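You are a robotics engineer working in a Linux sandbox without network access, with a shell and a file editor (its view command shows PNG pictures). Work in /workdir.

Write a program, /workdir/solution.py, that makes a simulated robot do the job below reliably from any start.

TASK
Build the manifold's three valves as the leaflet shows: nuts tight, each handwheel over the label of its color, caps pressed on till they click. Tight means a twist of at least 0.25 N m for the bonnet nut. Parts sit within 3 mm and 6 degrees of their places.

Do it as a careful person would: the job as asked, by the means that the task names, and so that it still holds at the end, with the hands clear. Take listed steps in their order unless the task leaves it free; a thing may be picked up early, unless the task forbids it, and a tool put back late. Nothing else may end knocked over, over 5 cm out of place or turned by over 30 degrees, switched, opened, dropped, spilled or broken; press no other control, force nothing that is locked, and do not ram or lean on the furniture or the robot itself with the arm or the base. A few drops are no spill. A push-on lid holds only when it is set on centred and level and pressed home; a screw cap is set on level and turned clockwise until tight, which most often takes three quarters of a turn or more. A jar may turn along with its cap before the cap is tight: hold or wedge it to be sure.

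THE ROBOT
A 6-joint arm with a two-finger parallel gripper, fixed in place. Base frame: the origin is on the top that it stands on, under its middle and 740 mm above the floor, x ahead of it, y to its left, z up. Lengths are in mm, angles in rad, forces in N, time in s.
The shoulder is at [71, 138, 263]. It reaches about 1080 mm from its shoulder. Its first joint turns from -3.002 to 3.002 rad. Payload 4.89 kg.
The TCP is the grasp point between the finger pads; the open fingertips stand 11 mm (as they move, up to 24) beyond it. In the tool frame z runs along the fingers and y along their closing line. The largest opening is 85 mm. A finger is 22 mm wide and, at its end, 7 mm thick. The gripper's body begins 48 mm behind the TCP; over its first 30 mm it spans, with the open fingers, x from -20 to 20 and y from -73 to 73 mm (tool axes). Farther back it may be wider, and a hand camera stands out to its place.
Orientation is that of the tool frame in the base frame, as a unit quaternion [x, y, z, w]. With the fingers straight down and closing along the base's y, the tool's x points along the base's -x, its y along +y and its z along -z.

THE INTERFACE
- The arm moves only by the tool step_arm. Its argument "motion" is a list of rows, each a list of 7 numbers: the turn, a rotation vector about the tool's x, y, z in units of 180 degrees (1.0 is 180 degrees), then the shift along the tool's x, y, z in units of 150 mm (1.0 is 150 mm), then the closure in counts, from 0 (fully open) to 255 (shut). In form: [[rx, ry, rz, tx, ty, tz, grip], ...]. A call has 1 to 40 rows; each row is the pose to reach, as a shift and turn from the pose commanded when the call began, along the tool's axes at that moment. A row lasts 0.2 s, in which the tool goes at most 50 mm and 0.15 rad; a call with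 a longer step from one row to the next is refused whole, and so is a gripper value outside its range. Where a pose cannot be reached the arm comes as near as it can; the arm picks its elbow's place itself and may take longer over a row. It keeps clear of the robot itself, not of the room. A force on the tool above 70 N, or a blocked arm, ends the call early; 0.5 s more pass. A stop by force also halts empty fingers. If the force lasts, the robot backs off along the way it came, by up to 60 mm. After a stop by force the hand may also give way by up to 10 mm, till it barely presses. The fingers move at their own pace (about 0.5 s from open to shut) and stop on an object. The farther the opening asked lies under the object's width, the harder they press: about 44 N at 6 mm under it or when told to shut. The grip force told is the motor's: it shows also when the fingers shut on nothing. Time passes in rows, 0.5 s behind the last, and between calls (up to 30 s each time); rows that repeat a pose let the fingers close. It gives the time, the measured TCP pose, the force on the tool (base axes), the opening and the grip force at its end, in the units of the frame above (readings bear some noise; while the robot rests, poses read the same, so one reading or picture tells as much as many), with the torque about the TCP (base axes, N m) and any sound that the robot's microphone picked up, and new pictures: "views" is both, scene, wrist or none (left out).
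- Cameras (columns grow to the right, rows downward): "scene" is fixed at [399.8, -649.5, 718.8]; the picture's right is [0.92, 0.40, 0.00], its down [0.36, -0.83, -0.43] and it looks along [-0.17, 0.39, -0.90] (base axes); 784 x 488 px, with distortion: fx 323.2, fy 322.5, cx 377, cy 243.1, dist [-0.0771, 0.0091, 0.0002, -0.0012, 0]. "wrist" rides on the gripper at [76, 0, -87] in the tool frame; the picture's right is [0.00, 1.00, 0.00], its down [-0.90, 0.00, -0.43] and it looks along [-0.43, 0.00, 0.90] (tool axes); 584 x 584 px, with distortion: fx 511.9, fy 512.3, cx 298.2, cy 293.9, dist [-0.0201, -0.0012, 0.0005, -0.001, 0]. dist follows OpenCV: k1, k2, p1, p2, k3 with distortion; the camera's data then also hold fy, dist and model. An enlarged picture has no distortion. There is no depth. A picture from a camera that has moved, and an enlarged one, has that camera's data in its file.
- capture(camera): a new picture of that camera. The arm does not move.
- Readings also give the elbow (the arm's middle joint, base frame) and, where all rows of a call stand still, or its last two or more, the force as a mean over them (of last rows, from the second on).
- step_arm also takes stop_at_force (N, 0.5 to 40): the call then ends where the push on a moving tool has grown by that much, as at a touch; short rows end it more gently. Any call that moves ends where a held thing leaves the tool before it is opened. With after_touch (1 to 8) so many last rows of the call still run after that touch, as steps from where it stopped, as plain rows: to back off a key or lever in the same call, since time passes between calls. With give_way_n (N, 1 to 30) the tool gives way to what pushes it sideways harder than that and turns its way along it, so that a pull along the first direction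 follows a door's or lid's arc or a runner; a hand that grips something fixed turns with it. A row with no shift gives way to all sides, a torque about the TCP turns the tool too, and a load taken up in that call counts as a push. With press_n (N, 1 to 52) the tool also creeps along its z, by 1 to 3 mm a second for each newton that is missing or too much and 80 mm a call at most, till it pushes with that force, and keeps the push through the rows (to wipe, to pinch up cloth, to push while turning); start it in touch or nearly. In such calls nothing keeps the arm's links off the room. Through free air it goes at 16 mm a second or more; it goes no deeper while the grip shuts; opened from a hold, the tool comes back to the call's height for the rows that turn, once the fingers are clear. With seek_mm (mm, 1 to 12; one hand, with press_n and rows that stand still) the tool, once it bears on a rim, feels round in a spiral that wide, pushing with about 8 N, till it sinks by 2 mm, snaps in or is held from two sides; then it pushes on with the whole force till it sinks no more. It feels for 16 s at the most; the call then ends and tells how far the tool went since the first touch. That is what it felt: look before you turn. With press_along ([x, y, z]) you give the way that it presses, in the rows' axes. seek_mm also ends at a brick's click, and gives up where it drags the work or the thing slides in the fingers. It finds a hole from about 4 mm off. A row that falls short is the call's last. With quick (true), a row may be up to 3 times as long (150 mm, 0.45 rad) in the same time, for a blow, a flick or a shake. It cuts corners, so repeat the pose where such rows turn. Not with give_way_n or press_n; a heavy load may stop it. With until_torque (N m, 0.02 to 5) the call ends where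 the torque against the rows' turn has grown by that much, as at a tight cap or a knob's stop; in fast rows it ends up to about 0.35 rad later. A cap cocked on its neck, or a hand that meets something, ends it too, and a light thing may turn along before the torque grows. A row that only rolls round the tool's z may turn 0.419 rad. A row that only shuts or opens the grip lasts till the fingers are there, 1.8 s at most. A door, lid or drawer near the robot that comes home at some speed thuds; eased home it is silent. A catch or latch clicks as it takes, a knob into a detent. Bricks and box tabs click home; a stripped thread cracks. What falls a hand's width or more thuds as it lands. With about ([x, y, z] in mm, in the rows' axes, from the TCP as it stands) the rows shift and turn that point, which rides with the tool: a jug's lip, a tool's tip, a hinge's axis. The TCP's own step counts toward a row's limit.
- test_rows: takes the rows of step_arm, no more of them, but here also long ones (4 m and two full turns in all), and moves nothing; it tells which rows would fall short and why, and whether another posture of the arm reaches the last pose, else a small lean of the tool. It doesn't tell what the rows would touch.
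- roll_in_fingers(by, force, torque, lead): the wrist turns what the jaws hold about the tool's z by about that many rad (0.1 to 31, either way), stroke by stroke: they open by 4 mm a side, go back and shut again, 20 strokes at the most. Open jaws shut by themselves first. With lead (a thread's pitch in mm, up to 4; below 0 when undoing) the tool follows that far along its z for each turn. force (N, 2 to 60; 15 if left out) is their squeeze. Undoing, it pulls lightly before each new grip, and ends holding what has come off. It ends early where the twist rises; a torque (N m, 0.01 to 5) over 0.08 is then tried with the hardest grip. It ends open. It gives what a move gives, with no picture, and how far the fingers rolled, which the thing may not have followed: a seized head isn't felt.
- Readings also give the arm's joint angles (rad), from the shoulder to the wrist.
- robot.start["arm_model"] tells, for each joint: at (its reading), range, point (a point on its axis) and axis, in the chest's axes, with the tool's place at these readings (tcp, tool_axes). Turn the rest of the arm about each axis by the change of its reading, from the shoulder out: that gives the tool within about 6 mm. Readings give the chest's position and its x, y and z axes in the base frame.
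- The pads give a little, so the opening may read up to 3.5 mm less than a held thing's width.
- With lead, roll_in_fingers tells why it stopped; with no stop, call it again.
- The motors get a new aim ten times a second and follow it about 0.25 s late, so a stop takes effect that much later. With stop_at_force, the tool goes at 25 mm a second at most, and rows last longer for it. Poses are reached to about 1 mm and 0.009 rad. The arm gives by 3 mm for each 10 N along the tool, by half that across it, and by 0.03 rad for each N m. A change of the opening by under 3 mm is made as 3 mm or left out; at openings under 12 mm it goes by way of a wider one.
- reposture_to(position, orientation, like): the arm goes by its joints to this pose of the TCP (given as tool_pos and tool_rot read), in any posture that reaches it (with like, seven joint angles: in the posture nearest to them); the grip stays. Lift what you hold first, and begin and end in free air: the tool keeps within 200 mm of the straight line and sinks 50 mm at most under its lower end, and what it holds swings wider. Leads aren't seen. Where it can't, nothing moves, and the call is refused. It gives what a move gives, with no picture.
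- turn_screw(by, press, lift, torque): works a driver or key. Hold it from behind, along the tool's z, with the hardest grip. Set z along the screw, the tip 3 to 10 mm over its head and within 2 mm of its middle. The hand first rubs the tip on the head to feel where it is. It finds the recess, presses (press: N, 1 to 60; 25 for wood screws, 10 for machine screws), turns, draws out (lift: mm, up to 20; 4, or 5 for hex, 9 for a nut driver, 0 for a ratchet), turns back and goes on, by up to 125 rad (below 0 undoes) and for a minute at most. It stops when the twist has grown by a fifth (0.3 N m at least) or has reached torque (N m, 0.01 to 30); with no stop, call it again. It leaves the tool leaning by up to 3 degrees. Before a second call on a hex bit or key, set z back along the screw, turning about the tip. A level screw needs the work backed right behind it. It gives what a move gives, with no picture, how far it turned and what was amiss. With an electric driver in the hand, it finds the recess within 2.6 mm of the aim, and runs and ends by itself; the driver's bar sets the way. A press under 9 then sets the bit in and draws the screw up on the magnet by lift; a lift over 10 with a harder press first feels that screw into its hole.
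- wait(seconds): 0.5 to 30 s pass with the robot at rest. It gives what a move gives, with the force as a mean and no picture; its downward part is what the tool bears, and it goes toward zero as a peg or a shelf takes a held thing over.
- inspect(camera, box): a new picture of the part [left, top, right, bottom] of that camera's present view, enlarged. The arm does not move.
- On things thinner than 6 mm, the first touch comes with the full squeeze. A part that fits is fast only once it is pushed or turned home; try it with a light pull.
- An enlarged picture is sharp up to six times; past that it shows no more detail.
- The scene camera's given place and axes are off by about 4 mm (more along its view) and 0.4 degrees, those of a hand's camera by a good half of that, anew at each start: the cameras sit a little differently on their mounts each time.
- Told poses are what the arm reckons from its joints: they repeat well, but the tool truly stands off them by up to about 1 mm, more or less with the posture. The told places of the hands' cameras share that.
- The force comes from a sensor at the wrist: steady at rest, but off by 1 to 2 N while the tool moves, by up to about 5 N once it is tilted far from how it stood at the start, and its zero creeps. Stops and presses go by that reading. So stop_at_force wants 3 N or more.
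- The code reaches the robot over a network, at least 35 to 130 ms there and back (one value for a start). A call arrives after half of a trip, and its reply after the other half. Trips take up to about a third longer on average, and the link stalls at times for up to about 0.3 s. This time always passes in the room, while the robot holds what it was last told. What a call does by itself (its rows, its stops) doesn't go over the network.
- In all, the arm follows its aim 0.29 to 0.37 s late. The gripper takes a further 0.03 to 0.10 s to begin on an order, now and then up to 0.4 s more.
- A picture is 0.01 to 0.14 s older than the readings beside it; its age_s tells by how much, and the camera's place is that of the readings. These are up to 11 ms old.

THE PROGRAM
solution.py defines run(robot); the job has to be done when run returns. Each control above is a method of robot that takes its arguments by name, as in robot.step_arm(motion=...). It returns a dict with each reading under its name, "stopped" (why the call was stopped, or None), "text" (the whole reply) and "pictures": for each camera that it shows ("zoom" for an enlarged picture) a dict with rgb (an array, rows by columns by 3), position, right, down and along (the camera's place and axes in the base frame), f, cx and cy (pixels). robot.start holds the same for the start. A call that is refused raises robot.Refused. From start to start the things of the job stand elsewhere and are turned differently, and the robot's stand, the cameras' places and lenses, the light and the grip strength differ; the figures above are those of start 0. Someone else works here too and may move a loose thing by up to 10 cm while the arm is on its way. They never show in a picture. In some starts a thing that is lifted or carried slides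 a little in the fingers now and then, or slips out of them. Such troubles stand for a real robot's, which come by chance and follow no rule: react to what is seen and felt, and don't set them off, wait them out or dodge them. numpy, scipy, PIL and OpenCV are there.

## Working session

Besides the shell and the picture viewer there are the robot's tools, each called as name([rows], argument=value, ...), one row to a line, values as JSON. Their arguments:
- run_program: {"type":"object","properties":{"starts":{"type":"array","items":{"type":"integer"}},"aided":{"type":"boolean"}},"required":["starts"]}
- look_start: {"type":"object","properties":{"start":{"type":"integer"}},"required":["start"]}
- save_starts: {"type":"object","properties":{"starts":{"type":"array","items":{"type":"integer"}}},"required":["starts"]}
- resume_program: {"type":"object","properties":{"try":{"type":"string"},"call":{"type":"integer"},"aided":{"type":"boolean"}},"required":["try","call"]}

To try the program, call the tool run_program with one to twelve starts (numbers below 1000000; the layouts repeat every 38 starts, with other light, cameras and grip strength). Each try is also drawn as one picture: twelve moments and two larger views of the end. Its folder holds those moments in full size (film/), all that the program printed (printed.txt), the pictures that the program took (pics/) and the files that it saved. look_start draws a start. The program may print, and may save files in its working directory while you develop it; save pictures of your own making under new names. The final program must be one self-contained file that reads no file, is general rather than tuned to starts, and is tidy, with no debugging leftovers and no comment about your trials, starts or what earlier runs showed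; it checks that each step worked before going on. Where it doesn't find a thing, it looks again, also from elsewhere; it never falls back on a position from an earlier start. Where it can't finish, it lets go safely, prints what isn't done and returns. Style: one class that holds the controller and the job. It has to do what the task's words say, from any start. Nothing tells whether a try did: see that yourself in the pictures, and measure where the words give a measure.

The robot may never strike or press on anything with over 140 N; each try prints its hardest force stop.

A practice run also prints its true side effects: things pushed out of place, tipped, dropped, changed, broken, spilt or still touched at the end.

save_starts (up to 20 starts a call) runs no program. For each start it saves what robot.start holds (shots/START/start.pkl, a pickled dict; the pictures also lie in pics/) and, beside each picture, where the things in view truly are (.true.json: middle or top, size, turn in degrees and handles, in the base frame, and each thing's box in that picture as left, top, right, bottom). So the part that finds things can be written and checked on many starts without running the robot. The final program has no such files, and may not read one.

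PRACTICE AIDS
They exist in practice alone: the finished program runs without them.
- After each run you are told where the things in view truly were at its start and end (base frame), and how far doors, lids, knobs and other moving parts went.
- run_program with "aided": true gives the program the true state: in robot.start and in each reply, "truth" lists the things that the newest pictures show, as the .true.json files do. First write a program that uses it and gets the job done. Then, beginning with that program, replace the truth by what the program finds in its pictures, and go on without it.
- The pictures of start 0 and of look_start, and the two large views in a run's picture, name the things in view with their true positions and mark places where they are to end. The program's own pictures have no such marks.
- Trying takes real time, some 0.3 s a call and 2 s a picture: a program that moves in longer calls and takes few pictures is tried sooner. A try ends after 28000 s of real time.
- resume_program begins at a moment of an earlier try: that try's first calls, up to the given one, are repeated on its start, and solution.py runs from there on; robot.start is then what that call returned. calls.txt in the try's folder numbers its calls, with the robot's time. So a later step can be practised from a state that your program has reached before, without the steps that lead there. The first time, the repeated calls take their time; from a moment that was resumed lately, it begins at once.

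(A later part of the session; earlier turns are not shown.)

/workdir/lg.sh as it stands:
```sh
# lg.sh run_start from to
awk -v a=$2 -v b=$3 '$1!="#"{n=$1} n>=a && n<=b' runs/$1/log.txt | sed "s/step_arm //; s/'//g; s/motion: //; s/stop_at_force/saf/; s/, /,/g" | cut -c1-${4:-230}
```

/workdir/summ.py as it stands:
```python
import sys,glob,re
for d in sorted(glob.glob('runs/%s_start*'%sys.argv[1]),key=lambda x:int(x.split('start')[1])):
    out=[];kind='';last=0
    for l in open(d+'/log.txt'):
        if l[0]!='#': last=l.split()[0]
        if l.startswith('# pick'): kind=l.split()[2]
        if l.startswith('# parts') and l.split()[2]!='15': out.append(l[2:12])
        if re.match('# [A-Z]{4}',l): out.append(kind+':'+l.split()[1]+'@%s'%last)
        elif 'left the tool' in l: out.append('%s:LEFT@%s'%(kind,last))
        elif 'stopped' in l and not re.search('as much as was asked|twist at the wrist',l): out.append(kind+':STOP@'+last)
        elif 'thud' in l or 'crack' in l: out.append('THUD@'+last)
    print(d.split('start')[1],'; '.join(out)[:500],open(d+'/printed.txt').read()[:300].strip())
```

run_program(starts=[5,9,15,12,17,18,19,21,26,10,27,8])

```text
start 5: the program ran to its end; ended at 1024 s after 433 calls; force stops 0; side effects: none; picture: runs/028_start5/film.png
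truly, at the start (base frame, mm): valve cartridge middle [475.0, -578.0, 32.0], turned 34.0 degrees; chrome cover middle [173.0, -395.0, 11.0], turned 163.0 degrees; blue handwheel middle [178.0, -679.0, 8.0], turned 7.0 degrees; valve cartridge middle [285.0, -400.0, 32.0], turned 55.0 degrees; chrome cover middle [311.0, -473.0, 11.0], turned 133.0 degrees; red handwheel middle [-167.0, -455.0, 8.0], turned -17.0 degrees; valve cartridge middle [291.0, -838.0, 32.0], turned -171.0 degrees; chrome cover middle [13.0, -361.0, 11.0], turned -66.0 degrees; green handwheel middle [237.0, -343.0, 8.0], turned 124.0 degrees; bonnet nut middle [416.0, -900.0, 8.0], turned -157.0 degrees; stem cap middle [378.0, -625.0, 8.0], turned -176.0 degrees; bonnet nut middle [433.0, -665.0, 8.0], turned 56.0 degrees; stem cap middle [125.0, -291.0, 8.0], turned 139.0 degrees; bonnet nut middle [381.0, -829.0, 8.0], turned 144.0 degrees; stem cap middle [429.0, -467.0, 8.0], turned -19.0 degrees; leaflet middle [3.0, -729.0, 133.0], turned 136.0 degrees
truly, at the end (base frame, mm): chrome cover middle [195.0, -549.0, 85.0], turned -178.0 degrees; blue handwheel middle [262.0, -616.0, 114.0], turned 9.0 degrees; chrome cover middle [262.0, -615.0, 85.0], turned 114.0 degrees; red handwheel middle [194.0, -548.0, 114.0], turned -28.0 degrees; valve cartridge middle [128.0, -481.0, 98.0], turned -180.0 degrees; chrome cover middle [127.0, -481.0, 85.0], turned -67.0 degrees; green handwheel middle [127.0, -481.0, 114.0], turned 89.0 degrees; stem cap middle [262.0, -615.0, 130.0], turned -116.0 degrees; stem cap middle [128.0, -481.0, 130.0], turned 129.0 degrees; stem cap middle [195.0, -548.0, 130.0], turned -39.0 degrees; leaflet middle [3.0, -729.0, 133.0], turned 136.0 degrees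; cartridge holder middle [318.0, -728.0, 9.0], turned 135.0 degrees

start 9: the program ran to its end; ended at 1135 s after 466 calls; force stops 0; side effects: none; picture: runs/028_start9/film.png
truly, at the start (base frame, mm): valve cartridge middle [92.0, -590.0, 32.0], turned -88.0 degrees; chrome cover middle [337.0, -539.0, 11.0], turned -50.0 degrees; blue handwheel middle [-62.0, -471.0, 8.0], turned -61.0 degrees; valve cartridge middle [345.0, -802.0, 32.0], turned -136.0 degrees; chrome cover middle [318.0, -384.0, 11.0], turned -105.0 degrees; red handwheel middle [-217.0, -410.0, 8.0], turned 118.0 degrees; valve cartridge middle [430.0, -522.0, 32.0], turned 180.0 degrees; chrome cover middle [277.0, -470.0, 11.0], turned -114.0 degrees; green handwheel middle [35.0, -306.0, 8.0], turned -50.0 degrees; bonnet nut middle [522.0, -673.0, 8.0], turned -89.0 degrees; stem cap middle [365.0, -464.0, 8.0], turned -79.0 degrees; bonnet nut middle [377.0, -599.0, 8.0], turned 161.0 degrees; stem cap middle [158.0, -351.0, 8.0], turned -26.0 degrees; bonnet nut middle [376.0, -862.0, 8.0], turned 126.0 degrees; stem cap middle [397.0, -732.0, 8.0], turned 100.0 degrees
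truly, at the end (base frame, mm): chrome cover middle [262.0, -615.0, 85.0], turned -31.0 degrees; blue handwheel middle [262.0, -616.0, 114.0], turned -80.0 degrees; valve cartridge middle [127.0, -481.0, 98.0], turned -156.0 degrees; chrome cover middle [127.0, -481.0, 85.0], turned -125.0 degrees; red handwheel middle [195.0, -548.0, 114.0], turned 120.0 degrees; chrome cover middle [195.0, -548.0, 85.0], turned -114.0 degrees; green handwheel middle [128.0, -481.0, 114.0], turned -39.0 degrees; stem cap middle [195.0, -548.0, 130.0], turned -99.0 degrees; stem cap middle [127.0, -481.0, 130.0], turned -26.0 degrees; stem cap middle [262.0, -616.0, 130.0], turned 90.0 degrees; leaflet middle [44.0, -754.0, 133.0], turned 132.0 degrees; cartridge holder middle [318.0, -728.0, 9.0], turned 135.0 degrees

start 15: the program ran to its end; ended at 1163 s after 485 calls; force stops 0; side effects: none; picture: runs/028_start15/film.png
truly, at the start (base frame, mm): valve cartridge middle [67.0, -531.0, 32.0], turned -166.0 degrees; chrome cover middle [325.0, -355.0, 11.0], turned -149.0 degrees; blue handwheel middle [-129.0, -362.0, 8.0], turned 129.0 degrees; valve cartridge middle [161.0, -681.0, 32.0], turned -70.0 degrees; chrome cover middle [-36.0, -503.0, 11.0], turned 39.0 degrees; red handwheel middle [-253.0, -517.0, 8.0], turned 95.0 degrees; valve cartridge middle [214.0, -822.0, 32.0], turned 47.0 degrees; chrome cover middle [-35.0, -390.0, 11.0], turned 67.0 degrees; green handwheel middle [123.0, -260.0, 8.0], turned -158.0 degrees; bonnet nut middle [183.0, -909.0, 8.0], turned 119.0 degrees; stem cap middle [268.0, -429.0, 8.0], turned 139.0 degrees; bonnet nut middle [256.0, -868.0, 8.0], turned 108.0 degrees; stem cap middle [233.0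, -323.0, 8.0], turned 101.0 degrees; bonnet nut middle [368.0, -783.0, 8.0], turned 71.0 degrees; stem cap middle [52.0, -333.0, 8.0], turned 175.0 degrees; leaflet middle [-31.0, -703.0, 133.0], turned 135.0 degrees
truly, at the end (base frame, mm): chrome cover middle [227.0, -580.0, 85.0], turned -170.0 degrees; blue handwheel middle [226.0, -580.0, 114.0], turned 80.0 degrees; chrome cover middle [159.0, -513.0, 85.0], turned -70.0 degrees; red handwheel middle [159.0, -513.0, 114.0], turned 149.0 degrees; valve cartridge middle [92.0, -446.0, 98.0], turned 26.0 degrees; chrome cover middle [92.0, -445.0, 85.0], turned 179.0 degrees; green handwheel middle [92.0, -446.0, 114.0], turned -180.0 degrees; stem cap middle [226.0, -580.0, 130.0], turned 125.0 degrees; stem cap middle [159.0, -513.0, 131.0], turned 91.0 degrees; stem cap middle [92.0, -446.0, 130.0], turned 175.0 degrees; leaflet middle [-31.0, -703.0, 133.0], turned 135.0 degrees; cartridge holder middle [283.0, -693.0, 9.0], turned 135.0 degrees

start 12: the program ran to its end; ended at 1052 s after 451 calls; force stops 0; side effects: none; picture: runs/028_start12/film.png
truly, at the start (base frame, mm): valve cartridge middle [229.0, -448.0, 32.0], turned 6.0 degrees; chrome cover middle [62.0, -629.0, 11.0], turned 98.0 degrees; blue handwheel middle [-9.0, -391.0, 8.0], turned 69.0 degrees; valve cartridge middle [394.0, -580.0, 32.0], turned -81.0 degrees; chrome cover middle [51.0, -447.0, 11.0], turned -36.0 degrees; red handwheel middle [-187.0, -602.0, 8.0], turned -92.0 degrees; valve cartridge middle [409.0, -635.0, 32.0], turned -124.0 degrees; chrome cover middle [-49.0, -510.0, 11.0], turned -150.0 degrees; green handwheel middle [165.0, -411.0, 8.0], turned 128.0 degrees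; bonnet nut middle [166.0, -775.0, 8.0], turned 27.0 degrees; stem cap middle [223.0, -796.0, 8.0], turned 118.0 degrees; bonnet nut middle [403.0, -831.0, 8.0], turned 35.0 degrees; stem cap middle [307.0, -480.0, 8.0], turned -62.0 degrees; bonnet nut middle [520.0, -835.0, 8.0], turned 123.0 degrees; stem cap middle [109.0, -685.0, 8.0], turned -62.0 degrees
truly, at the end (base frame, mm): chrome cover middle [262.0, -686.0, 85.0], turned 49.0 degrees; blue handwheel middle [262.0, -686.0, 114.0], turned 59.0 degrees; valve cartridge middle [127.0, -552.0, 98.0], turned -110.0 degrees; chrome cover middle [195.0, -619.0, 85.0], turned -36.0 degrees; red handwheel middle [195.0, -619.0, 114.0], turned -61.0 degrees; chrome cover middle [128.0, -552.0, 85.0], turned -150.0 degrees; green handwheel middle [127.0, -552.0, 114.0], turned 150.0 degrees; stem cap middle [262.0, -686.0, 130.0], turned 119.0 degrees; stem cap middle [128.0, -552.0, 131.0], turned -82.0 degrees; stem cap middle [195.0, -619.0, 130.0], turned -61.0 degrees; leaflet middle [4.0, -809.0, 133.0], turned 135.0 degrees; cartridge holder middle [318.0, -799.0, 9.0], turned 135.0 degrees

start 17: the program ran to its end; ended at 1208 s after 506 calls; force stops 0; side effects: none; picture: runs/028_start17/film.png
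truly, at the start (base frame, mm): valve cartridge middle [119.0, -652.0, 32.0], turned 80.0 degrees; chrome cover middle [-193.0, -497.0, 11.0], turned 10.0 degrees; blue handwheel middle [229.0, -347.0, 8.0], turned -119.0 degrees; valve cartridge middle [366.0, -471.0, 32.0], turned -113.0 degrees; chrome cover middle [-229.0, -409.0, 11.0], turned -27.0 degrees; red handwheel middle [-98.0, -404.0, 8.0], turned 141.0 degrees; valve cartridge middle [420.0, -503.0, 32.0], turned 4.0 degrees; chrome cover middle [85.0, -251.0, 11.0], turned -104.0 degrees; green handwheel middle [-23.0, -281.0, 8.0], turned 22.0 degrees; bonnet nut middle [295.0, -456.0, 8.0], turned 150.0 degrees; stem cap middle [159.0, -706.0, 8.0], turned 10.0 degrees; bonnet nut middle [434.0, -816.0, 8.0], turned -125.0 degrees; stem cap middle [87.0, -547.0, 8.0], turned -100.0 degrees; bonnet nut middle [381.0, -701.0, 8.0], turned -179.0 degrees; stem cap middle [71.0, -604.0, 8.0], turned 126.0 degrees
truly, at the end (base frame, mm): chrome cover middle [-193.0, -497.0, 11.0], turned 10.0 degrees; blue handwheel middle [227.0, -580.0, 114.0], turned -121.0 degrees; valve cartridge middle [159.0, -513.0, 98.0], turned -143.0 degrees; chrome cover middle [160.0, -512.0, 85.0], turned -60.0 degrees; red handwheel middle [160.0, -513.0, 114.0], turned 110.0 degrees; valve cartridge middle [92.0, -446.0, 98.0], turned -35.0 degrees; chrome cover middle [227.0, -580.0, 85.0], turned -104.0 degrees; green handwheel middle [-23.0, -281.0, 8.0], turned 22.0 degrees; stem cap middle [227.0, -580.0, 130.0], turned 20.0 degrees; bonnet nut middle [92.0, -445.0, 84.0], turned -158.0 degrees; stem cap middle [87.0, -547.0, 8.0], turned -100.0 degrees; stem cap middle [159.0, -513.0, 130.0], turned 136.0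 degrees; leaflet middle [-31.0, -703.0, 133.0], turned 135.0 degrees; cartridge holder middle [283.0, -693.0, 9.0], turned 135.0 degrees
Not done on the green valve: cover, wheel, cap

start 18: the program ran to its end; ended at 1159 s after 535 calls; force stops 0; side effects: none; picture: runs/028_start18/film.png
truly, at the start (base frame, mm): valve cartridge middle [133.0, -822.0, 32.0], turned -116.0 degrees; chrome cover middle [200.0, -294.0, 11.0], turned -175.0 degrees; blue handwheel middle [71.0, -260.0, 8.0], turned 67.0 degrees; valve cartridge middle [236.0, -782.0, 32.0], turned -171.0 degrees; chrome cover middle [-109.0, -470.0, 11.0], turned 133.0 degrees; red handwheel middle [-278.0, -429.0, 8.0], turned -154.0 degrees; valve cartridge middle [184.0, -858.0, 32.0], turned -82.0 degrees; chrome cover middle [-55.0, -531.0, 11.0], turned -123.0 degrees; green handwheel middle [-89.0, -331.0, 8.0], turned 94.0 degrees; bonnet nut middle [33.0, -631.0, 8.0], turned -72.0 degrees; stem cap middle [317.0, -471.0, 8.0], turned 72.0 degrees; bonnet nut middle [207.0, -473.0, 8.0], turned 40.0 degrees; stem cap middle [121.0, -701.0, 8.0], turned 15.0 degrees; bonnet nut middle [360.0, -534.0, 8.0], turned -69.0 degrees; stem cap middle [140.0, -324.0, 8.0], turned 160.0 degrees
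truly, at the end (base frame, mm): valve cartridge middle [88.0, -513.0, 98.0], turned -177.0 degrees; chrome cover middle [200.0, -294.0, 11.0], turned -175.0 degrees; blue handwheel middle [156.0, -580.0, 114.0], turned 70.0 degrees; chrome cover middle [89.0, -514.0, 85.0], turned 132.0 degrees; red handwheel middle [88.0, -513.0, 114.0], turned 130.0 degrees; valve cartridge middle [279.0, -534.0, 32.0], turned 59.0 degrees; chrome cover middle [156.0, -581.0, 85.0], turned -124.0 degrees; green handwheel middle [-89.0, -331.0, 8.0], turned 94.0 degrees; stem cap middle [317.0, -471.0, 8.0], turned 72.0 degrees; stem cap middle [156.0, -580.0, 130.0], turned 4.0 degrees; bonnet nut middle [360.0, -534.0, 8.0], turned -69.0 degrees; stem cap middle [88.0, -513.0, 130.0], turned 160.0 degrees; leaflet middle [-101.0, -703.0, 133.0], turned 135.0 degrees; cartridge holder middle [212.0, -693.0, 9.0], turned 135.0 degrees
Not done on the green valve: cartridge, nut, cover, wheel, cap

start 19: the program ran to its end; ended at 1252 s after 518 calls; force stops 0; side effects: none; picture: runs/028_start19/film.png
truly, at the start (base frame, mm): valve cartridge middle [411.0, -672.0, 32.0], turned -167.0 degrees; chrome cover middle [-112.0, -344.0, 11.0], turned -129.0 degrees; blue handwheel middle [99.0, -239.0, 8.0], turned -41.0 degrees; valve cartridge middle [220.0, -796.0, 32.0], turned 49.0 degrees; chrome cover middle [208.0, -201.0, 11.0], turned 4.0 degrees; red handwheel middle [-239.0, -352.0, 8.0], turned -37.0 degrees; valve cartridge middle [413.0, -434.0, 32.0], turned -66.0 degrees; chrome cover middle [43.0, -480.0, 11.0], turned -34.0 degrees; green handwheel middle [-9.0, -340.0, 8.0], turned 146.0 degrees; bonnet nut middle [351.0,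 -455.0, 8.0], turned 114.0 degrees; stem cap middle [239.0, -346.0, 8.0], turned 173.0 degrees; bonnet nut middle [338.0, -763.0, 8.0], turned 69.0 degrees; stem cap middle [355.0, -527.0, 8.0], turned -125.0 degrees; bonnet nut middle [97.0, -529.0, 8.0], turned 158.0 degrees; stem cap middle [133.0, -573.0, 8.0], turned 28.0 degrees; cartridge holder middle [283.0, -622.0, 9.0], turned 135.0 degrees
truly, at the end (base frame, mm): chrome cover middle [93.0, -375.0, 85.0], turned -26.0 degrees; blue handwheel middle [226.0, -509.0, 114.0], turned -61.0 degrees; valve cartridge middle [92.0, -375.0, 98.0], turned -159.0 degrees; chrome cover middle [159.0, -441.0, 85.0], turned -15.0 degrees; red handwheel middle [159.0, -442.0, 114.0], turned -140.0 degrees; chrome cover middle [226.0, -509.0, 85.0], turned 175.0 degrees; green handwheel middle [92.0, -375.0, 114.0], turned 40.0 degrees; stem cap middle [159.0, -442.0, 130.0], turned 161.0 degrees; stem cap middle [92.0, -375.0, 130.0], turned 21.0 degrees; stem cap middle [227.0, -509.0, 131.0], turned 19.0 degrees; leaflet middle [-25.0, -628.0, 133.0], turned 136.0 degrees; cartridge holder middle [283.0, -622.0, 9.0], turned 135.0 degrees

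start 21: the program ran to its end; ended at 1575 s after 757 calls; force stops 0; side effects: none; picture: runs/028_start21/film.png
truly, at the start (base frame, mm): valve cartridge middle [196.0, -357.0, 32.0], turned 60.0 degrees; chrome cover middle [13.0, -256.0, 11.0], turned -74.0 degrees; blue handwheel middle [-308.0, -466.0, 8.0], turned 97.0 degrees; valve cartridge middle [325.0, -440.0, 32.0], turned -49.0 degrees; chrome cover middle [-39.0, -332.0, 11.0], turned -64.0 degrees; red handwheel middle [-217.0, -397.0, 8.0], turned 138.0 degrees; valve cartridge middle [173.0, -682.0, 32.0], turned -23.0 degrees; chrome cover middle [-103.0, -397.0, 11.0], turned -47.0 degrees; green handwheel middle [-134.0, -301.0, 8.0], turned 143.0 degrees; bonnet nut middle [405.0, -706.0, 8.0], turned 150.0 degrees; stem cap middle [222.0, -397.0, 8.0], turned -27.0 degrees; bonnet nut middle [2.0, -594.0, 8.0], turned -50.0 degrees; stem cap middle [364.0, -657.0, 8.0], turned -46.0 degrees; bonnet nut middle [310.0, -828.0, 8.0], turned -13.0 degrees; stem cap middle [-29.0, -549.0, 8.0], turned 64.0 degrees; cartridge holder middle [212.0, -693.0, 9.0], turned 135.0 degrees
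truly, at the end (base frame, mm): valve cartridge middle [89.0, -513.0, 98.0], turned 40.0 degrees; chrome cover middle [88.0, -512.0, 85.0], turned -115.0 degrees; blue handwheel middle [-308.0, -466.0, 8.0], turned 97.0 degrees; valve cartridge middle [414.0, -528.0, 32.0], turned 31.0 degrees; chrome cover middle [156.0, -579.0, 85.0], turned -115.0 degrees; red handwheel middle [89.0, -513.0, 114.0], turned 131.0 degrees; valve cartridge middle [156.0, -580.0, 98.0], turned -43.0 degrees; chrome cover middle [5.0, -603.0, 24.0], turned 128.0 degrees; green handwheel middle [-144.0, -297.0, 8.0], turned 142.0 degrees; bonnet nut middle [464.0, -649.0, 8.0], turned 148.0 degrees; stem cap middle [364.0, -657.0, 8.0], turned -46.0 degrees; stem cap middle [28.0, -623.0, 8.0], turned 94.0 degrees; leaflet middle [-99.0, -700.0, 133.0], turned 135.0 degrees; cartridge holder middle [213.0, -694.0, 9.0], turned 136.0 degrees
Not done on the blue valve: wheel, cap
Not done on the red valve: cap
Not done on the green valve: cartridge, nut, cover, wheel, cap

start 26: the program ran to its end; ended at 1093 s after 477 calls; force stops 0; side effects: none; picture: runs/028_start26/film.png
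truly, at the start (base frame, mm): valve cartridge middle [419.0, -90.0, 32.0], turned -29.0 degrees; chrome cover middle [184.0, -73.0, 11.0], turned -132.0 degrees; blue handwheel middle [81.0, -384.0, 8.0], turned 116.0 degrees; valve cartridge middle [464.0, -39.0, 32.0], turned -50.0 degrees; chrome cover middle [434.0, -315.0, 11.0], turned 120.0 degrees; red handwheel middle [179.0, -291.0, 8.0], turned 22.0 degrees; valve cartridge middle [423.0, 16.0, 32.0], turned -59.0 degrees; chrome cover middle [296.0, -309.0, 11.0], turned -178.0 degrees; green handwheel middle [319.0, 12.0, 8.0], turned -137.0 degrees; bonnet nut middle [742.0, -176.0, 8.0], turned -103.0 degrees; stem cap middle [682.0, -62.0, 8.0], turned 162.0 degrees; bonnet nut middle [588.0, 7.0, 8.0], turned 64.0 degrees; bonnet nut middle [652.0, -192.0, 8.0], turned 109.0 degrees; stem cap middle [167.0, -181.0, 8.0], turned -82.0 degrees
truly, at the end (base frame, mm): chrome cover middle [280.0, -200.0, 85.0], turned -176.0 degrees; blue handwheel middle [470.0, -200.0, 114.0], turned 169.0 degrees; chrome cover middle [470.0, -200.0, 85.0], turned 16.0 degrees; red handwheel middle [375.0, -200.0, 114.0], turned 59.0 degrees; valve cartridge middle [280.0, -200.0, 98.0], turned -108.0 degrees; chrome cover middle [375.0, -200.0, 85.0], turned -178.0 degrees; green handwheel middle [280.0, -200.0, 114.0], turned -179.0 degrees; stem cap middle [280.0, -200.0, 130.0], turned 113.0 degrees; stem cap middle [470.0, -200.0, 130.0], turned -126.0 degrees; stem cap middle [375.0, -200.0, 130.0], turned -17.0 degrees; leaflet middle [375.0, -469.0, 133.0], turned 180.0 degrees; cartridge holder middle [590.0, -240.0, 9.0], turned 180.0 degrees

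start 10: the program ran to its end; ended at 1173 s after 523 calls; force stops 0; side effects: none; picture: runs/028_start10/film.png
truly, at the start (base frame, mm): valve cartridge middle [370.0, 914.0, 32.0], turned -105.0 degrees; chrome cover middle [125.0, 372.0, 11.0], turned -168.0 degrees; blue handwheel middle [552.0, 282.0, 8.0], turned 45.0 degrees; valve cartridge middle [173.0, 746.0, 32.0], turned -44.0 degrees; chrome cover middle [90.0, 531.0, 11.0], turned 87.0 degrees; red handwheel middle [409.0, 534.0, 8.0], turned 155.0 degrees; valve cartridge middle [442.0, 647.0, 32.0], turned -171.0 degrees; chrome cover middle [413.0, 355.0, 11.0], turned -108.0 degrees; green handwheel middle [294.0, 277.0, 8.0], turned -25.0 degrees; bonnet nut middle [107.0, 718.0, 8.0], turned 68.0 degrees; stem cap middle [151.0, 802.0, 8.0], turned -161.0 degrees; bonnet nut middle [430.0, 933.0, 8.0], turned -146.0 degrees; stem cap middle [251.0, 346.0, 8.0], turned 26.0 degrees; bonnet nut middle [387.0, 648.0, 8.0], turned 95.0 degrees; stem cap middle [398.0, 728.0, 8.0], turned 127.0 degrees; leaflet middle [569.0, 575.0, 133.0], turned -90.0 degrees
truly, at the end (base frame, mm): valve cartridge middle [300.0, 480.0, 98.0], turned -125.0 degrees; chrome cover middle [300.0, 480.0, 85.0], turned 152.0 degrees; blue handwheel middle [300.0, 670.0, 114.0], turned 79.0 degrees; chrome cover middle [301.0, 670.0, 85.0], turned 18.0 degrees; red handwheel middle [300.0, 575.0, 114.0], turned 156.0 degrees; chrome cover middle [300.0, 576.0, 85.0], turned -77.0 degrees; green handwheel middle [300.0, 481.0, 114.0], turned -30.0 degrees; stem cap middle [300.0, 480.0, 130.0], turned 169.0 degrees; stem cap middle [300.0, 575.0, 130.0], turned 26.0 degrees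; stem cap middle [300.0, 670.0, 130.0], turned 87.0 degrees; leaflet middle [569.0, 575.0, 133.0], turned -90.0 degrees; cartridge holder middle [340.0, 790.0, 9.0], turned -90.0 degrees

start 27: the program ran to its end; ended at 1013 s after 461 calls; force stops 0; side effects: none; picture: runs/028_start27/film.png
truly, at the start (base frame, mm): valve cartridge middle [346.0, 979.0, 32.0], turned 150.0 degrees; chrome cover middle [106.0, 379.0, 11.0], turned 16.0 degrees; blue handwheel middle [434.0, 281.0, 8.0], turned -61.0 degrees; valve cartridge middle [331.0, 898.0, 32.0], turned -78.0 degrees; chrome cover middle [405.0, 585.0, 11.0], turned 84.0 degrees; red handwheel middle [610.0, 299.0, 8.0], turned -69.0 degrees; valve cartridge middle [328.0, 751.0, 32.0], turned 84.0 degrees; chrome cover middle [119.0, 535.0, 11.0], turned -51.0 degrees; green handwheel middle [274.0, 335.0, 8.0], turned -43.0 degrees; bonnet nut middle [98.0, 900.0, 8.0], turned -176.0 degrees; stem cap middle [181.0, 668.0, 8.0], turned -138.0 degrees; bonnet nut middle [423.0, 653.0, 8.0], turned -105.0 degrees; stem cap middle [207.0, 275.0, 8.0], turned -14.0 degrees; bonnet nut middle [460.0, 920.0, 8.0], turned -84.0 degrees; stem cap middle [440.0, 721.0, 8.0], turned -159.0 degrees; leaflet middle [569.0, 575.0, 133.0], turned -90.0 degrees
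truly, at the end (base frame, mm): valve cartridge middle [300.0, 480.0, 98.0], turned 125.0 degrees; chrome cover middle [300.0, 480.0, 85.0], turned 13.0 degrees; blue handwheel middle [300.0, 670.0, 114.0], turned -18.0 degrees; chrome cover middle [300.0, 670.0, 85.0], turned 12.0 degrees; red handwheel middle [300.0, 576.0, 114.0], turned -64.0 degrees; chrome cover middle [300.0, 575.0, 85.0], turned -72.0 degrees; green handwheel middle [300.0, 480.0, 114.0], turned -29.0 degrees; stem cap middle [300.0, 670.0, 130.0], turned -148.0 degrees; stem cap middle [300.0, 480.0, 131.0], turned 6.0 degrees; stem cap middle [300.0, 575.0, 130.0], turned -150.0 degrees; leaflet middle [569.0, 575.0, 133.0], turned -90.0 degrees; cartridge holder middle [340.0, 790.0, 9.0], turned -90.0 degrees

start 8: the program ran to its end; ended at 1100 s after 492 calls; force stops 0; side effects: none; picture: runs/028_start8/film.png
truly, at the start (base frame, mm): valve cartridge middle [388.0, -503.0, 32.0], turned -143.0 degrees; chrome cover middle [75.0, -666.0, 11.0], turned 22.0 degrees; blue handwheel middle [216.0, -417.0, 8.0], turned -172.0 degrees; valve cartridge middle [154.0, -723.0, 32.0], turned 165.0 degrees; chrome cover middle [52.0, -430.0, 11.0], turned 38.0 degrees; red handwheel middle [-202.0, -546.0, 8.0], turned -14.0 degrees; valve cartridge middle [495.0, -783.0, 32.0], turned -156.0 degrees; chrome cover middle [-29.0, -459.0, 11.0], turned 89.0 degrees; green handwheel middle [-12.0, -569.0, 8.0], turned -33.0 degrees; bonnet nut middle [255.0, -928.0, 8.0], turned -22.0 degrees; stem cap middle [96.0, -386.0, 8.0], turned 29.0 degrees; bonnet nut middle [217.0, -775.0, 8.0], turned -165.0 degrees; stem cap middle [437.0, -722.0, 8.0], turned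 -101.0 degrees; bonnet nut middle [427.0, -923.0, 8.0], turned 83.0 degrees; stem cap middle [278.0, -474.0, 8.0], turned -88.0 degrees
truly, at the end (base frame, mm): chrome cover middle [262.0, -687.0, 85.0], turned 41.0 degrees; blue handwheel middle [262.0, -686.0, 114.0], turned -120.0 degrees; red handwheel middle [195.0, -619.0, 114.0], turned 60.0 degrees; valve cartridge middle [127.0, -552.0, 98.0], turned 179.0 degrees; chrome cover middle [128.0, -552.0, 85.0], turned 86.0 degrees; green handwheel middle [127.0, -552.0, 114.0], turned -10.0 degrees; stem cap middle [127.0, -552.0, 130.0], turned 40.0 degrees; stem cap middle [262.0, -686.0, 130.0], turned -102.0 degrees; stem cap middle [195.0, -619.0, 130.0], turned -88.0 degrees; leaflet middle [5.0, -809.0, 133.0], turned 135.0 degrees; cartridge holder middle [319.0, -799.0, 9.0], turned 135.0 degrees
```

```bash
cd /workdir; python3 summ.py 028
```

```text
5 wheel:SETDOWN@319 
8 cartridge:SLID@94; cartridge:RETRY@94; cartridge:SETDOWN@94; nut:SETDOWN@234; wheel:LEFT@341; wheel:RETRY@341; wheel:DROPPED@341; wheel:SETDOWN@377; cap:SLID@437 
9 wheel:SETDOWN@307; wheel:SETDOWN@345 
10 nut:LEFT@167; nut:RETRY@167; nut:DROPPED@167; nut:SETDOWN@183; nut:SETDOWN@233; nut:LEFT@281; nut:DROPPED@281; cover:LEFT@326; cover:DROPPED@327; cover:NOWAY@334 
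12 nut:BLOCKED@184; nut:MOVED@216; wheel:SETDOWN@333 
15 nut:SETDOWN@218; wheel:SETDOWN@328; wheel:SETDOWN@367 
17 cover:NOWAY@260; cover:SETDOWN@273; cover:NOWAY@309; cover:NOWAY@321; wheel:SETDOWN@415; cap:BLOCKED@451 Not done on the green valve: cover, wheel, cap
18 parts 14 w; cartridge:RETRY@121; cartridge:RETRY@121; cartridge:SETDOWN@121; cartridge:RETRY@138; cartridge:RETRY@138; cartridge:SETDOWN@138; cartridge:RETRY@156; cartridge:RETRY@156; cartridge:SETDOWN@156; cartridge:RETRY@174; cartridge:RETRY@174; cartridge:SETDOWN@174; cartridge:RETRY@192; cartridge:RETRY@192; cartridge:SETDOWN@192; cartridge:RETRY@210; cartridge:RETRY@210; cartridge:SETDOWN@210; cartridge:RETRY@228; cartridge:RETRY@228; cartridge:SETDOWN@228; cartridge:RETRY@246; cover:SETDOW Not done on the green valve: cartridge, nut, cover, wheel, cap
19 parts 17 c; cover:SETDOWN@302; wheel:SETDOWN@368; wheel:LEFT@388; wheel:DROPPED@388; cap:SLID@497 
21 parts 13 w; cartridge:RETRY@119; cartridge:RETRY@119; cartridge:SETDOWN@119; cartridge:RETRY@136; cartridge:RETRY@136; cartridge:SETDOWN@136; cartridge:RETRY@153; cartridge:RETRY@153; cartridge:SETDOWN@153; cartridge:RETRY@170; cartridge:RETRY@170; cartridge:SETDOWN@170; cartridge:RETRY@187; cartridge:RETRY@187; cartridge:SETDOWN@187; cartridge:RETRY@204; cartridge:RETRY@204; cartridge:SETDOWN@204; cartridge:RETRY@221; cartridge:RETRY@221; cartridge:SETDOWN@221; cartridge:RETRY@238; nut:MISGRIP@ Not done on the blue valve: wheel, cap
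Not done on the red valve: cap
Not done on the green valve: cartridge, nut, cover, wheel, cap
26 cover:LEFT@248; cover:RETRY@250; cover:DROPPED@250; cover:SETDOWN@303; cap:SETDOWN@420 
27 cartridge:SETDOWN@143; cover:LEFT@309; cover:DROPPED@309 
```

View /workdir/runs/028_start18/film.png

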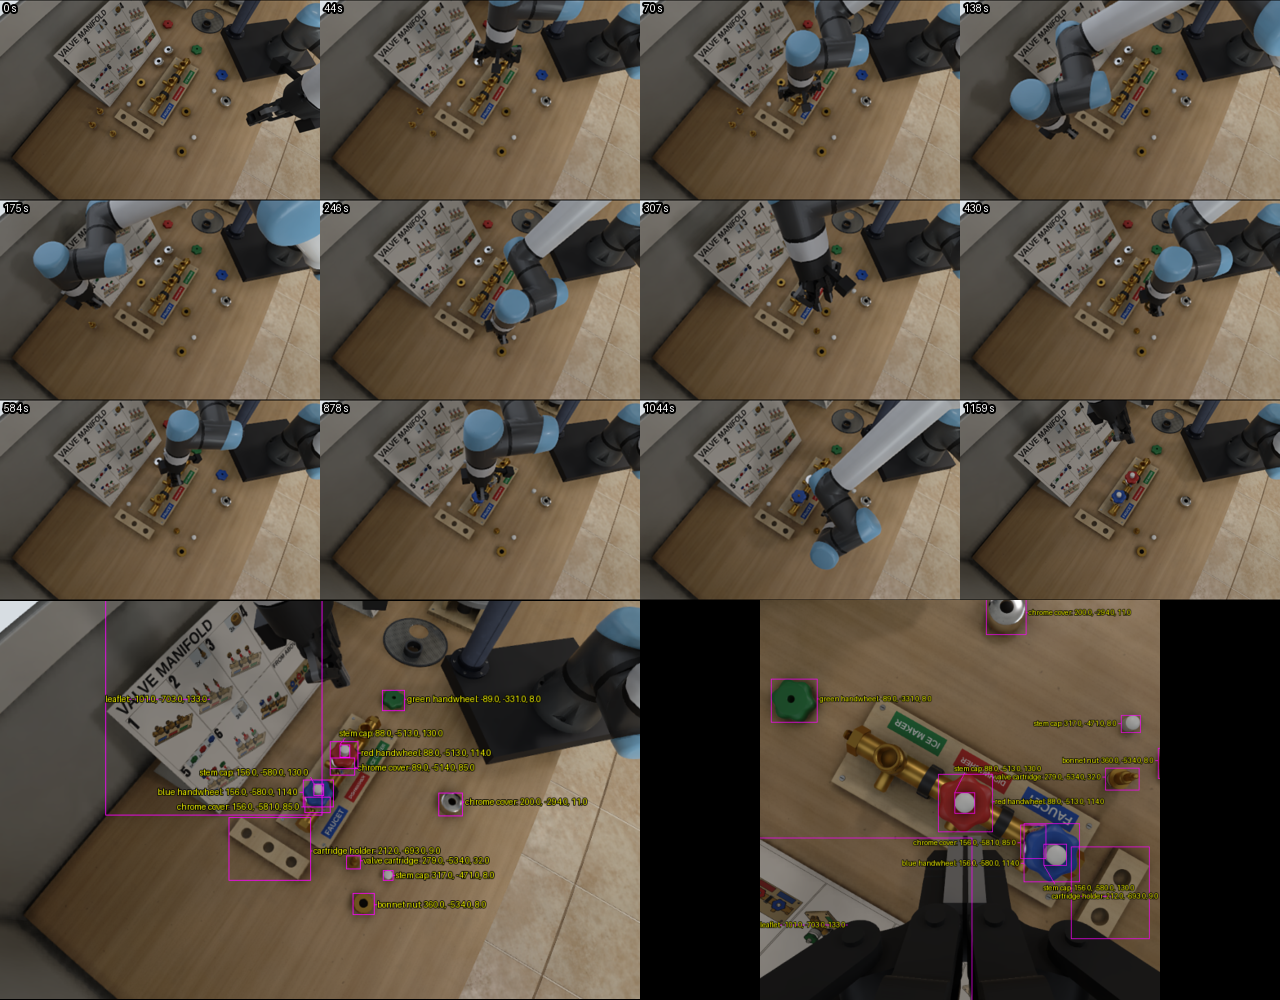

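```bash
cd /workdir && sh lg.sh 028_start18 0 125 200 | grep -v -E "inspect|examine" | tail -70; cat t15.py t2.py
```

```text
# pick cartridge [237.29,-782.78,0.0] 1.0
# station 0.0 [-1.52,691.41,100.87,0.0,0.0,-0.64] 0.0 [0.0,0.0,75.0]
71 test_rows {6}  every row is in reach
72 {12,views: wrist} 129.2 [236.3,-782.9,121.5] [0.0,0.2,-0.7] [-0.04,0.03,0.0] 31.1 0.0 
74 {2} 130.9 [237.2,-782.0,111.0] [-0.1,-1.2,-0.1] [0.17,0.0,-0.01] 31.1 0.2 
75 {13,saf: 6} 134.2 [237.0,-782.7,46.9] [0.2,0.2,0.0] [-0.02,0.04,0.01] 31.1 0.0 
76 {2} 135.5 [237.0,-782.7,46.8] [-0.1,0.3,0.0] [0.01,0.0,0.0] 15.5 29.7 
77 {11} 138.5 [236.8,-782.5,122.1] [-0.4,-0.3,-1.3] [0.05,-0.04,-0.01] 15.5 29.8 
78 test_rows {6}  every row is in reach
79 {10} 141.3 [156.7,-580.7,154.8] [0.1,-0.1,-0.4] [0.02,0.03,-0.01] 15.5 29.6 
# hold cartridge [0.14,-0.0,0.0,0.0,0.64,0.69] [-0.33,-0.0,1.44,0.98,0.63,0.71]
# still
81 {3} 143.4 [156.7,-580.6,144.7] [0.0,-0.5,-0.3] [0.08,0.02,0.01] 15.5 29.4 
82 {2} 144.6 [156.8,-580.3,136.9] [0.2,-0.2,-1.0] [0.01,0.04,0.01] 15.5 29.5 
83 {8,saf: 5} 146.3 [156.6,-581.0,127.7] [-0.1,-1.0,-0.1] [0.02,0.0,-0.01] 15.5 29.7 stopped in row 6: the force on the tool changed by as much as was asked; the commanded pose now lies on the rows li
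# lowered [-0.4,-0.02,80.9]
84 {6,press_n: 40,press_along: [-0.007695800817391269,0.0029646937383347705,0.9999659920421377]} 148.2 [156.8,-581.3,112.1] [-1.0,6.8,29.5] [0.15,-0.09,0.0] 15.5 29.4 
85 {8} 150.6 [156.8,-581.3,112.1] [-0.7,-3.0,1.9] [-0.07,0.07,0.01] 15.5 29.7 
86 {1,saf: 5} 151.5 [156.8,-581.3,112.1] [-1.0,-2.9,2.0] [-0.01,-0.09,0.02] 15.5 29.5 
# lowered [-0.21,-0.66,65.3]
87 {1} 152.6 [157.3,-580.2,111.2] [-0.4,-0.4,0.0] [0.04,-0.05,0.01] 30.3 0.1 
88 {10} 155.4 [157.1,-580.8,178.3] [0.1,0.2,0.1] [-0.03,0.02,0.0] 30.7 0.1 
89 {4} 156.9 [156.3,-580.9,178.4] [0.0,-0.8,-0.5] [0.12,0.01,-0.01] 0.0 24.5 
90 {2} 158.1 [156.5,-579.8,174.3] [-0.1,-0.9,-0.4] [0.14,0.0,0.0] 0.0 24.0 
91 {7,saf: 5} 160.2 [157.3,-580.9,153.8] [-0.1,-0.4,0.7] [0.06,0.01,0.0] 0.0 20.1 stopped in row 7: the force on the tool changed by as much as was asked; the commanded pose now lies on the rows line,
# height cartridge -0.3
92 {6} 162.1 [156.4,-580.3,178.2] [-0.4,0.0,-0.3] [-0.01,-0.06,-0.01] 0.0 24.2 
# pick cartridge [134.6,-822.63,0.0] 1.0
# station 0.0 [-1.64,715.11,100.87,0.0,0.0,-0.94] 0.0 [0.0,0.0,75.0]
93 test_rows {6}  every row is in reach
94 {10,views: wrist} 165.6 [134.5,-821.9,120.4] [-0.5,-0.8,0.0] [0.12,-0.05,0.0] 30.7 0.2 
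96 {2} 167.3 [133.3,-821.9,110.7] [-0.2,-0.3,-0.5] [0.05,-0.01,0.0] 30.7 0.0 
97 {13,saf: 6} 170.6 [133.7,-822.3,47.4] [-0.5,-0.1,0.7] [0.02,-0.06,0.0] 30.7 0.1 
98 {2} 172.0 [133.8,-822.3,47.3] [0.3,0.3,0.6] [-0.02,0.03,0.0] 15.5 29.1 
99 {11} 174.9 [133.8,-821.7,121.8] [-0.2,-0.3,-1.4] [0.04,-0.01,-0.01] 15.5 30.1 
100 test_rows {8}  every row is in reach
101 {13} 178.3 [89.9,-513.1,155.8] [-0.7,-0.4,-0.2] [0.06,-0.08,0.0] 15.5 30.1 
# hold cartridge [0.25,-0.06,-0.0,0.0,0.67,0.72] [-0.1,-0.01,0.91,0.46,0.66,0.72]
# still
103 {3} 180.7 [89.8,-514.3,145.4] [0.1,0.1,-0.3] [-0.01,0.02,0.0] 15.5 30.3 
104 {2} 181.8 [89.3,-514.0,137.5] [0.1,-0.8,-0.5] [0.11,0.03,-0.01] 15.5 30.0 
105 {8,saf: 5} 183.4 [89.2,-514.4,129.1] [0.2,-0.1,-0.5] [0.02,0.05,0.01] 15.5 30.2 stopped in row 5: the force on the tool changed by as much as was asked; the commanded pose now lies on the rows lin
# lowered [-0.31,-0.27,81.81]
106 {6,press_n: 40,press_along: [-0.01053131451479873,0.009435593923549496,0.9999000254934994]} 185.4 [89.1,-514.4,112.5] [0.5,5.4,26.2] [0.2,-0.07,-0.01] 15.5 30.5 
107 {7} 187.5 [89.1,-514.4,112.5] [-0.9,-4.7,-0.1] [-0.04,-0.01,0.0] 15.5 29.9 
108 {1,saf: 5} 188.4 [89.1,-514.3,112.5] [-1.4,-5.2,-2.5] [-0.08,-0.05,-0.01] 15.5 30.0 
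# lowered [-0.43,-0.43,65.21]
109 {1} 190.4 [89.1,-514.3,112.5] [-0.4,-0.4,0.0] [0.06,-0.04,0.0] 30.3 0.1 
110 {10} 193.2 [89.1,-513.8,179.0] [-0.5,-0.3,-0.9] [0.05,-0.05,-0.01] 30.7 0.0 
111 {4} 194.7 [88.9,-513.8,178.9] [-0.4,-0.2,-0.9] [0.03,-0.03,0.0] 0.0 24.3 
112 {2} 195.8 [90.1,-513.3,173.4] [0.3,0.2,-0.1] [-0.03,0.06,0.0] 0.0 24.9 
113 {7,saf: 5} 198.0 [89.2,-513.4,154.0] [-0.6,-0.3,0.4] [0.02,-0.07,0.01] 0.0 20.4 stopped in row 7: the force on the tool changed by as much as was asked; the commanded pose now lies on the rows lin
# height cartridge -0.1
114 {6} 199.9 [89.6,-513.4,177.9] [0.0,-0.6,-0.2] [0.09,0.01,-0.02] 0.0 24.5 
# pick cartridge [185.61,-858.93,0.0] 1.0
# station 0.0 [-1.58,757.72,100.87,0.0,0.0,-0.01] 0.0 [0.0,0.0,75.0]
115 test_rows {8}  every row is in reach
116 {12,views: wrist} 203.8 [185.9,-859.1,119.7] [-0.4,-0.9,0.2] [0.12,-0.04,0.0] 30.7 0.1 
118 {2} 205.3 [185.3,-857.9,111.1] [0.1,-0.6,0.1] [0.09,0.03,0.0] 30.7 0.0 
119 {13,saf: 6} 208.7 [184.9,-858.6,46.6] [0.3,-0.5,-0.2] [0.06,0.06,0.0] 30.7 0.0 
120 {2} 210.0 [184.9,-858.5,46.9] [0.2,-0.5,0.1] [0.11,0.03,0.0] 15.5 29.4 
121 {11} 212.9 [184.8,-858.4,122.0] [-0.1,-0.5,-1.2] [0.07,-0.01,-0.02] 15.5 30.4 
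# RETRY
# RETRY
# SETDOWN 2 -0.0
122 test_rows {5}  every row is in reach
123 {9} 215.6 [278.9,-533.8,107.7] [-0.7,-0.4,-0.5] [0.05,-0.09,0.01] 15.5 29.5 
# hold cartridge [0.09,-0.06,-0.0,0.0,0.62,0.66] [-0.23,-0.0,0.96,0.65,0.61,0.65]
# still
125 {3} 217.8 [279.8,-533.9,62.6] [-0.4,-0.6,-0.2] [0.08,-0.04,0.0] 15.5 29.8 
from t2 import *
def why(b,po,op,p):
    arm=b.links(po[None]); hand=b.hand_spheres(op,[p]); P=b.apply(arm.pose[0],hand[:,:3])
    A=[arm.wrist1+(arm.elbow-arm.wrist1)*x for x in(0,.15,.3,.5)]+[arm.wrist1+o*arm.across for o in(-25,45,90)]+[arm.wrist2+o*arm.link for o in(-45,-15,15,45)]
    pts=np.vstack([P]+A); R=np.r_[hand[:,3],[45]*len(A)]; names=[str(h.round().astype(int).tolist()) for h in hand]+['fore']*4+['w1']*3+['w2']*4
    o=[]
    for bl in b.obstacles([p]):
        d=b.distance(pts,bl)-R; o.append((d.min(),names[d.argmin()],b.in_manifold_frame(bl.pose[:3,3]).round().astype(int).tolist()))
    o.append((np.min((pts[:,2]-R)[R>10]),'floor',''))
    return ' '.join('%.0f %s %s'%x for x in sorted(o)[:2])+' mast %.0f reach %d'%(b.gap_to_mast(arm)[0],b.in_reach(po[None],arm)[0])
if __name__=='__main__':
  for s,kind,m in ((17,'cover',(251,247)),(15,'wheel',(284,300)),(12,'wheel',(278,259)),(21,'wheel',(303,235))):
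    b=setup(s); p=min(b.parts,key=lambda p:np.linalg.norm(b.in_manifold_frame(p.pose[:3,3])[:2]-m))
    b.parts=[q for q in b.parts if q is p or list(SHAPES).index(q.kind)>list(SHAPES).index(kind)]
    poses,awk=b.grasps(p); op=SHAPES[kind].width+15
    po=b.posture(poses,False); g=b.clearance(po,op,[p]); i=np.argmax(g)
    print(s,po[i].round(2).tolist(),why(b,po[i],op,p))
    for a,u in ((40,0),(0,35),(20,22),(0,65)):
        q=b.posture(b.shifted(poses[i],u*UP-a*poses[i][:3,2]),False); print('    ',a,u,why(b,q,op,p))
from off import *
import time
exec(source('a_head,b_arm,c_cam,d_fit,e_room,e_parts,e_watch,f_job'))
KIND={'valve cartridge':'cartridge','bonnet nut':'nut','chrome cover':'cover','stem cap':'cap'}
class O(ValveBuilder):
    def note(s,*a): pass
def setup(s):
    d,T=load(s); r=R(); r.start=d; b=O(r)
    c,yaw,_=LAY[s]; f=b.make_pose([c[0],c[1],0],b.turn('z',yaw)); f[:3,3]=b.apply(f,[0,44,0])
    b.set_manifold(f,COLOURS); leaf=b.make_pose(b.on_manifold(0,268,0),f[:3,:3])
    for t in T:
        n=t['name']; k='wheel' if 'handwheel' in n else KIND.get(n)
        if k: b.parts.append(Record(kind=k,colour=n.split()[0] if k=='wheel' else None,pose=b.make_pose([*t['centre'][:2],0.0]),misses=0))
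        if n=='leaflet' and abs(b.in_manifold_frame(t['centre'])[0])<250: leaf=b.make_pose([*t['centre'][:2],0],b.turn('z',np.radians(t['yaw'])))
    b.furniture=b.leaflet(leaf)+b.leaflet(b.make_pose(b.on_manifold(688,269,0),f[:3,:3]))+[b.column(b.on_manifold(466,35),91,40)]
    b.floors=[b.by_manifold((0,0,7),(160,62,7)),b.by_manifold((-215,40,9),HOLDER)]
    b.limits=[b.by_manifold((1100,0,80),(500,300,80)),b.by_manifold((0,888,500),(1500,500,500)),b.by_manifold((0,874,830),(1500,500,500)),b.by_manifold((-1105,0,500),(500,1500,500))]
    P=b.make_pose([*b.valves[1].neck[:2],176],b.tool_axes(np.arctan2(f[1,3],f[0,3])+np.pi))
    b.reading=dict(b.reading,tool_pos=P[:3,3],tool_rot=Rotation.from_matrix(P[:3,:3]).as_quat())
    return b
def plan(b,p):
    n=0; G=b.grasps(p)
    for b.leeway,spare in ((0.,15),(6.,10),(12.,8)):
      b.opening=SHAPES[p.kind].width+spare
      for posture,grasp,st in b.best_stations(*G,b.opening,[p],STRAIGHT_BACK,TURNING_BACK):
        n+=1
        for c in b.routes(b.posture(b.pose),posture): return posture,grasp,st,n
    return None,None,None,n
if __name__=='__main__':
  for s in map(int,sys.argv[1:]):
    b=setup(s); out=[]; t=time.time(); N=len(b.parts)
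    for k in SHAPES:
      for p in sorted([p for p in b.parts if p.kind==k],key=lambda p:np.linalg.norm(p.pose[:3,3]-b.frame[:3,3])):
        m=b.in_manifold_frame(p.pose[:3,3])[:2].round().astype(int).tolist()
        if m[0]>100 or m[1]>100:
            po,g,r,n=plan(b,p)
            if po is None: out.append(f'**{p.kind}{m} NONE{n}**')
            else:
                lean=np.degrees(np.arccos(min(1,-g[2,2]))); gap=b.clearance(b.posture(np.array(b.between(g,r,(0,.5,1))),po[4]>np.pi/2),b.opening,[p]).min()
                if gap<8 or n>1 or b.leeway: out.append(f'{p.kind}{m} lean{lean:.0f} gap{gap:.0f} n{n} lee{b.leeway}')
        b.forget(p)
      for v in b.valves: v.outline.append((SHAPES[k].radius,SHAPES[k].seat+SHAPES[k].height))
    print(s,N,'mast',b.in_manifold_frame([*MAST,0])[:2].round().astype(int).tolist(),'; '.join(out),flush=True)
```

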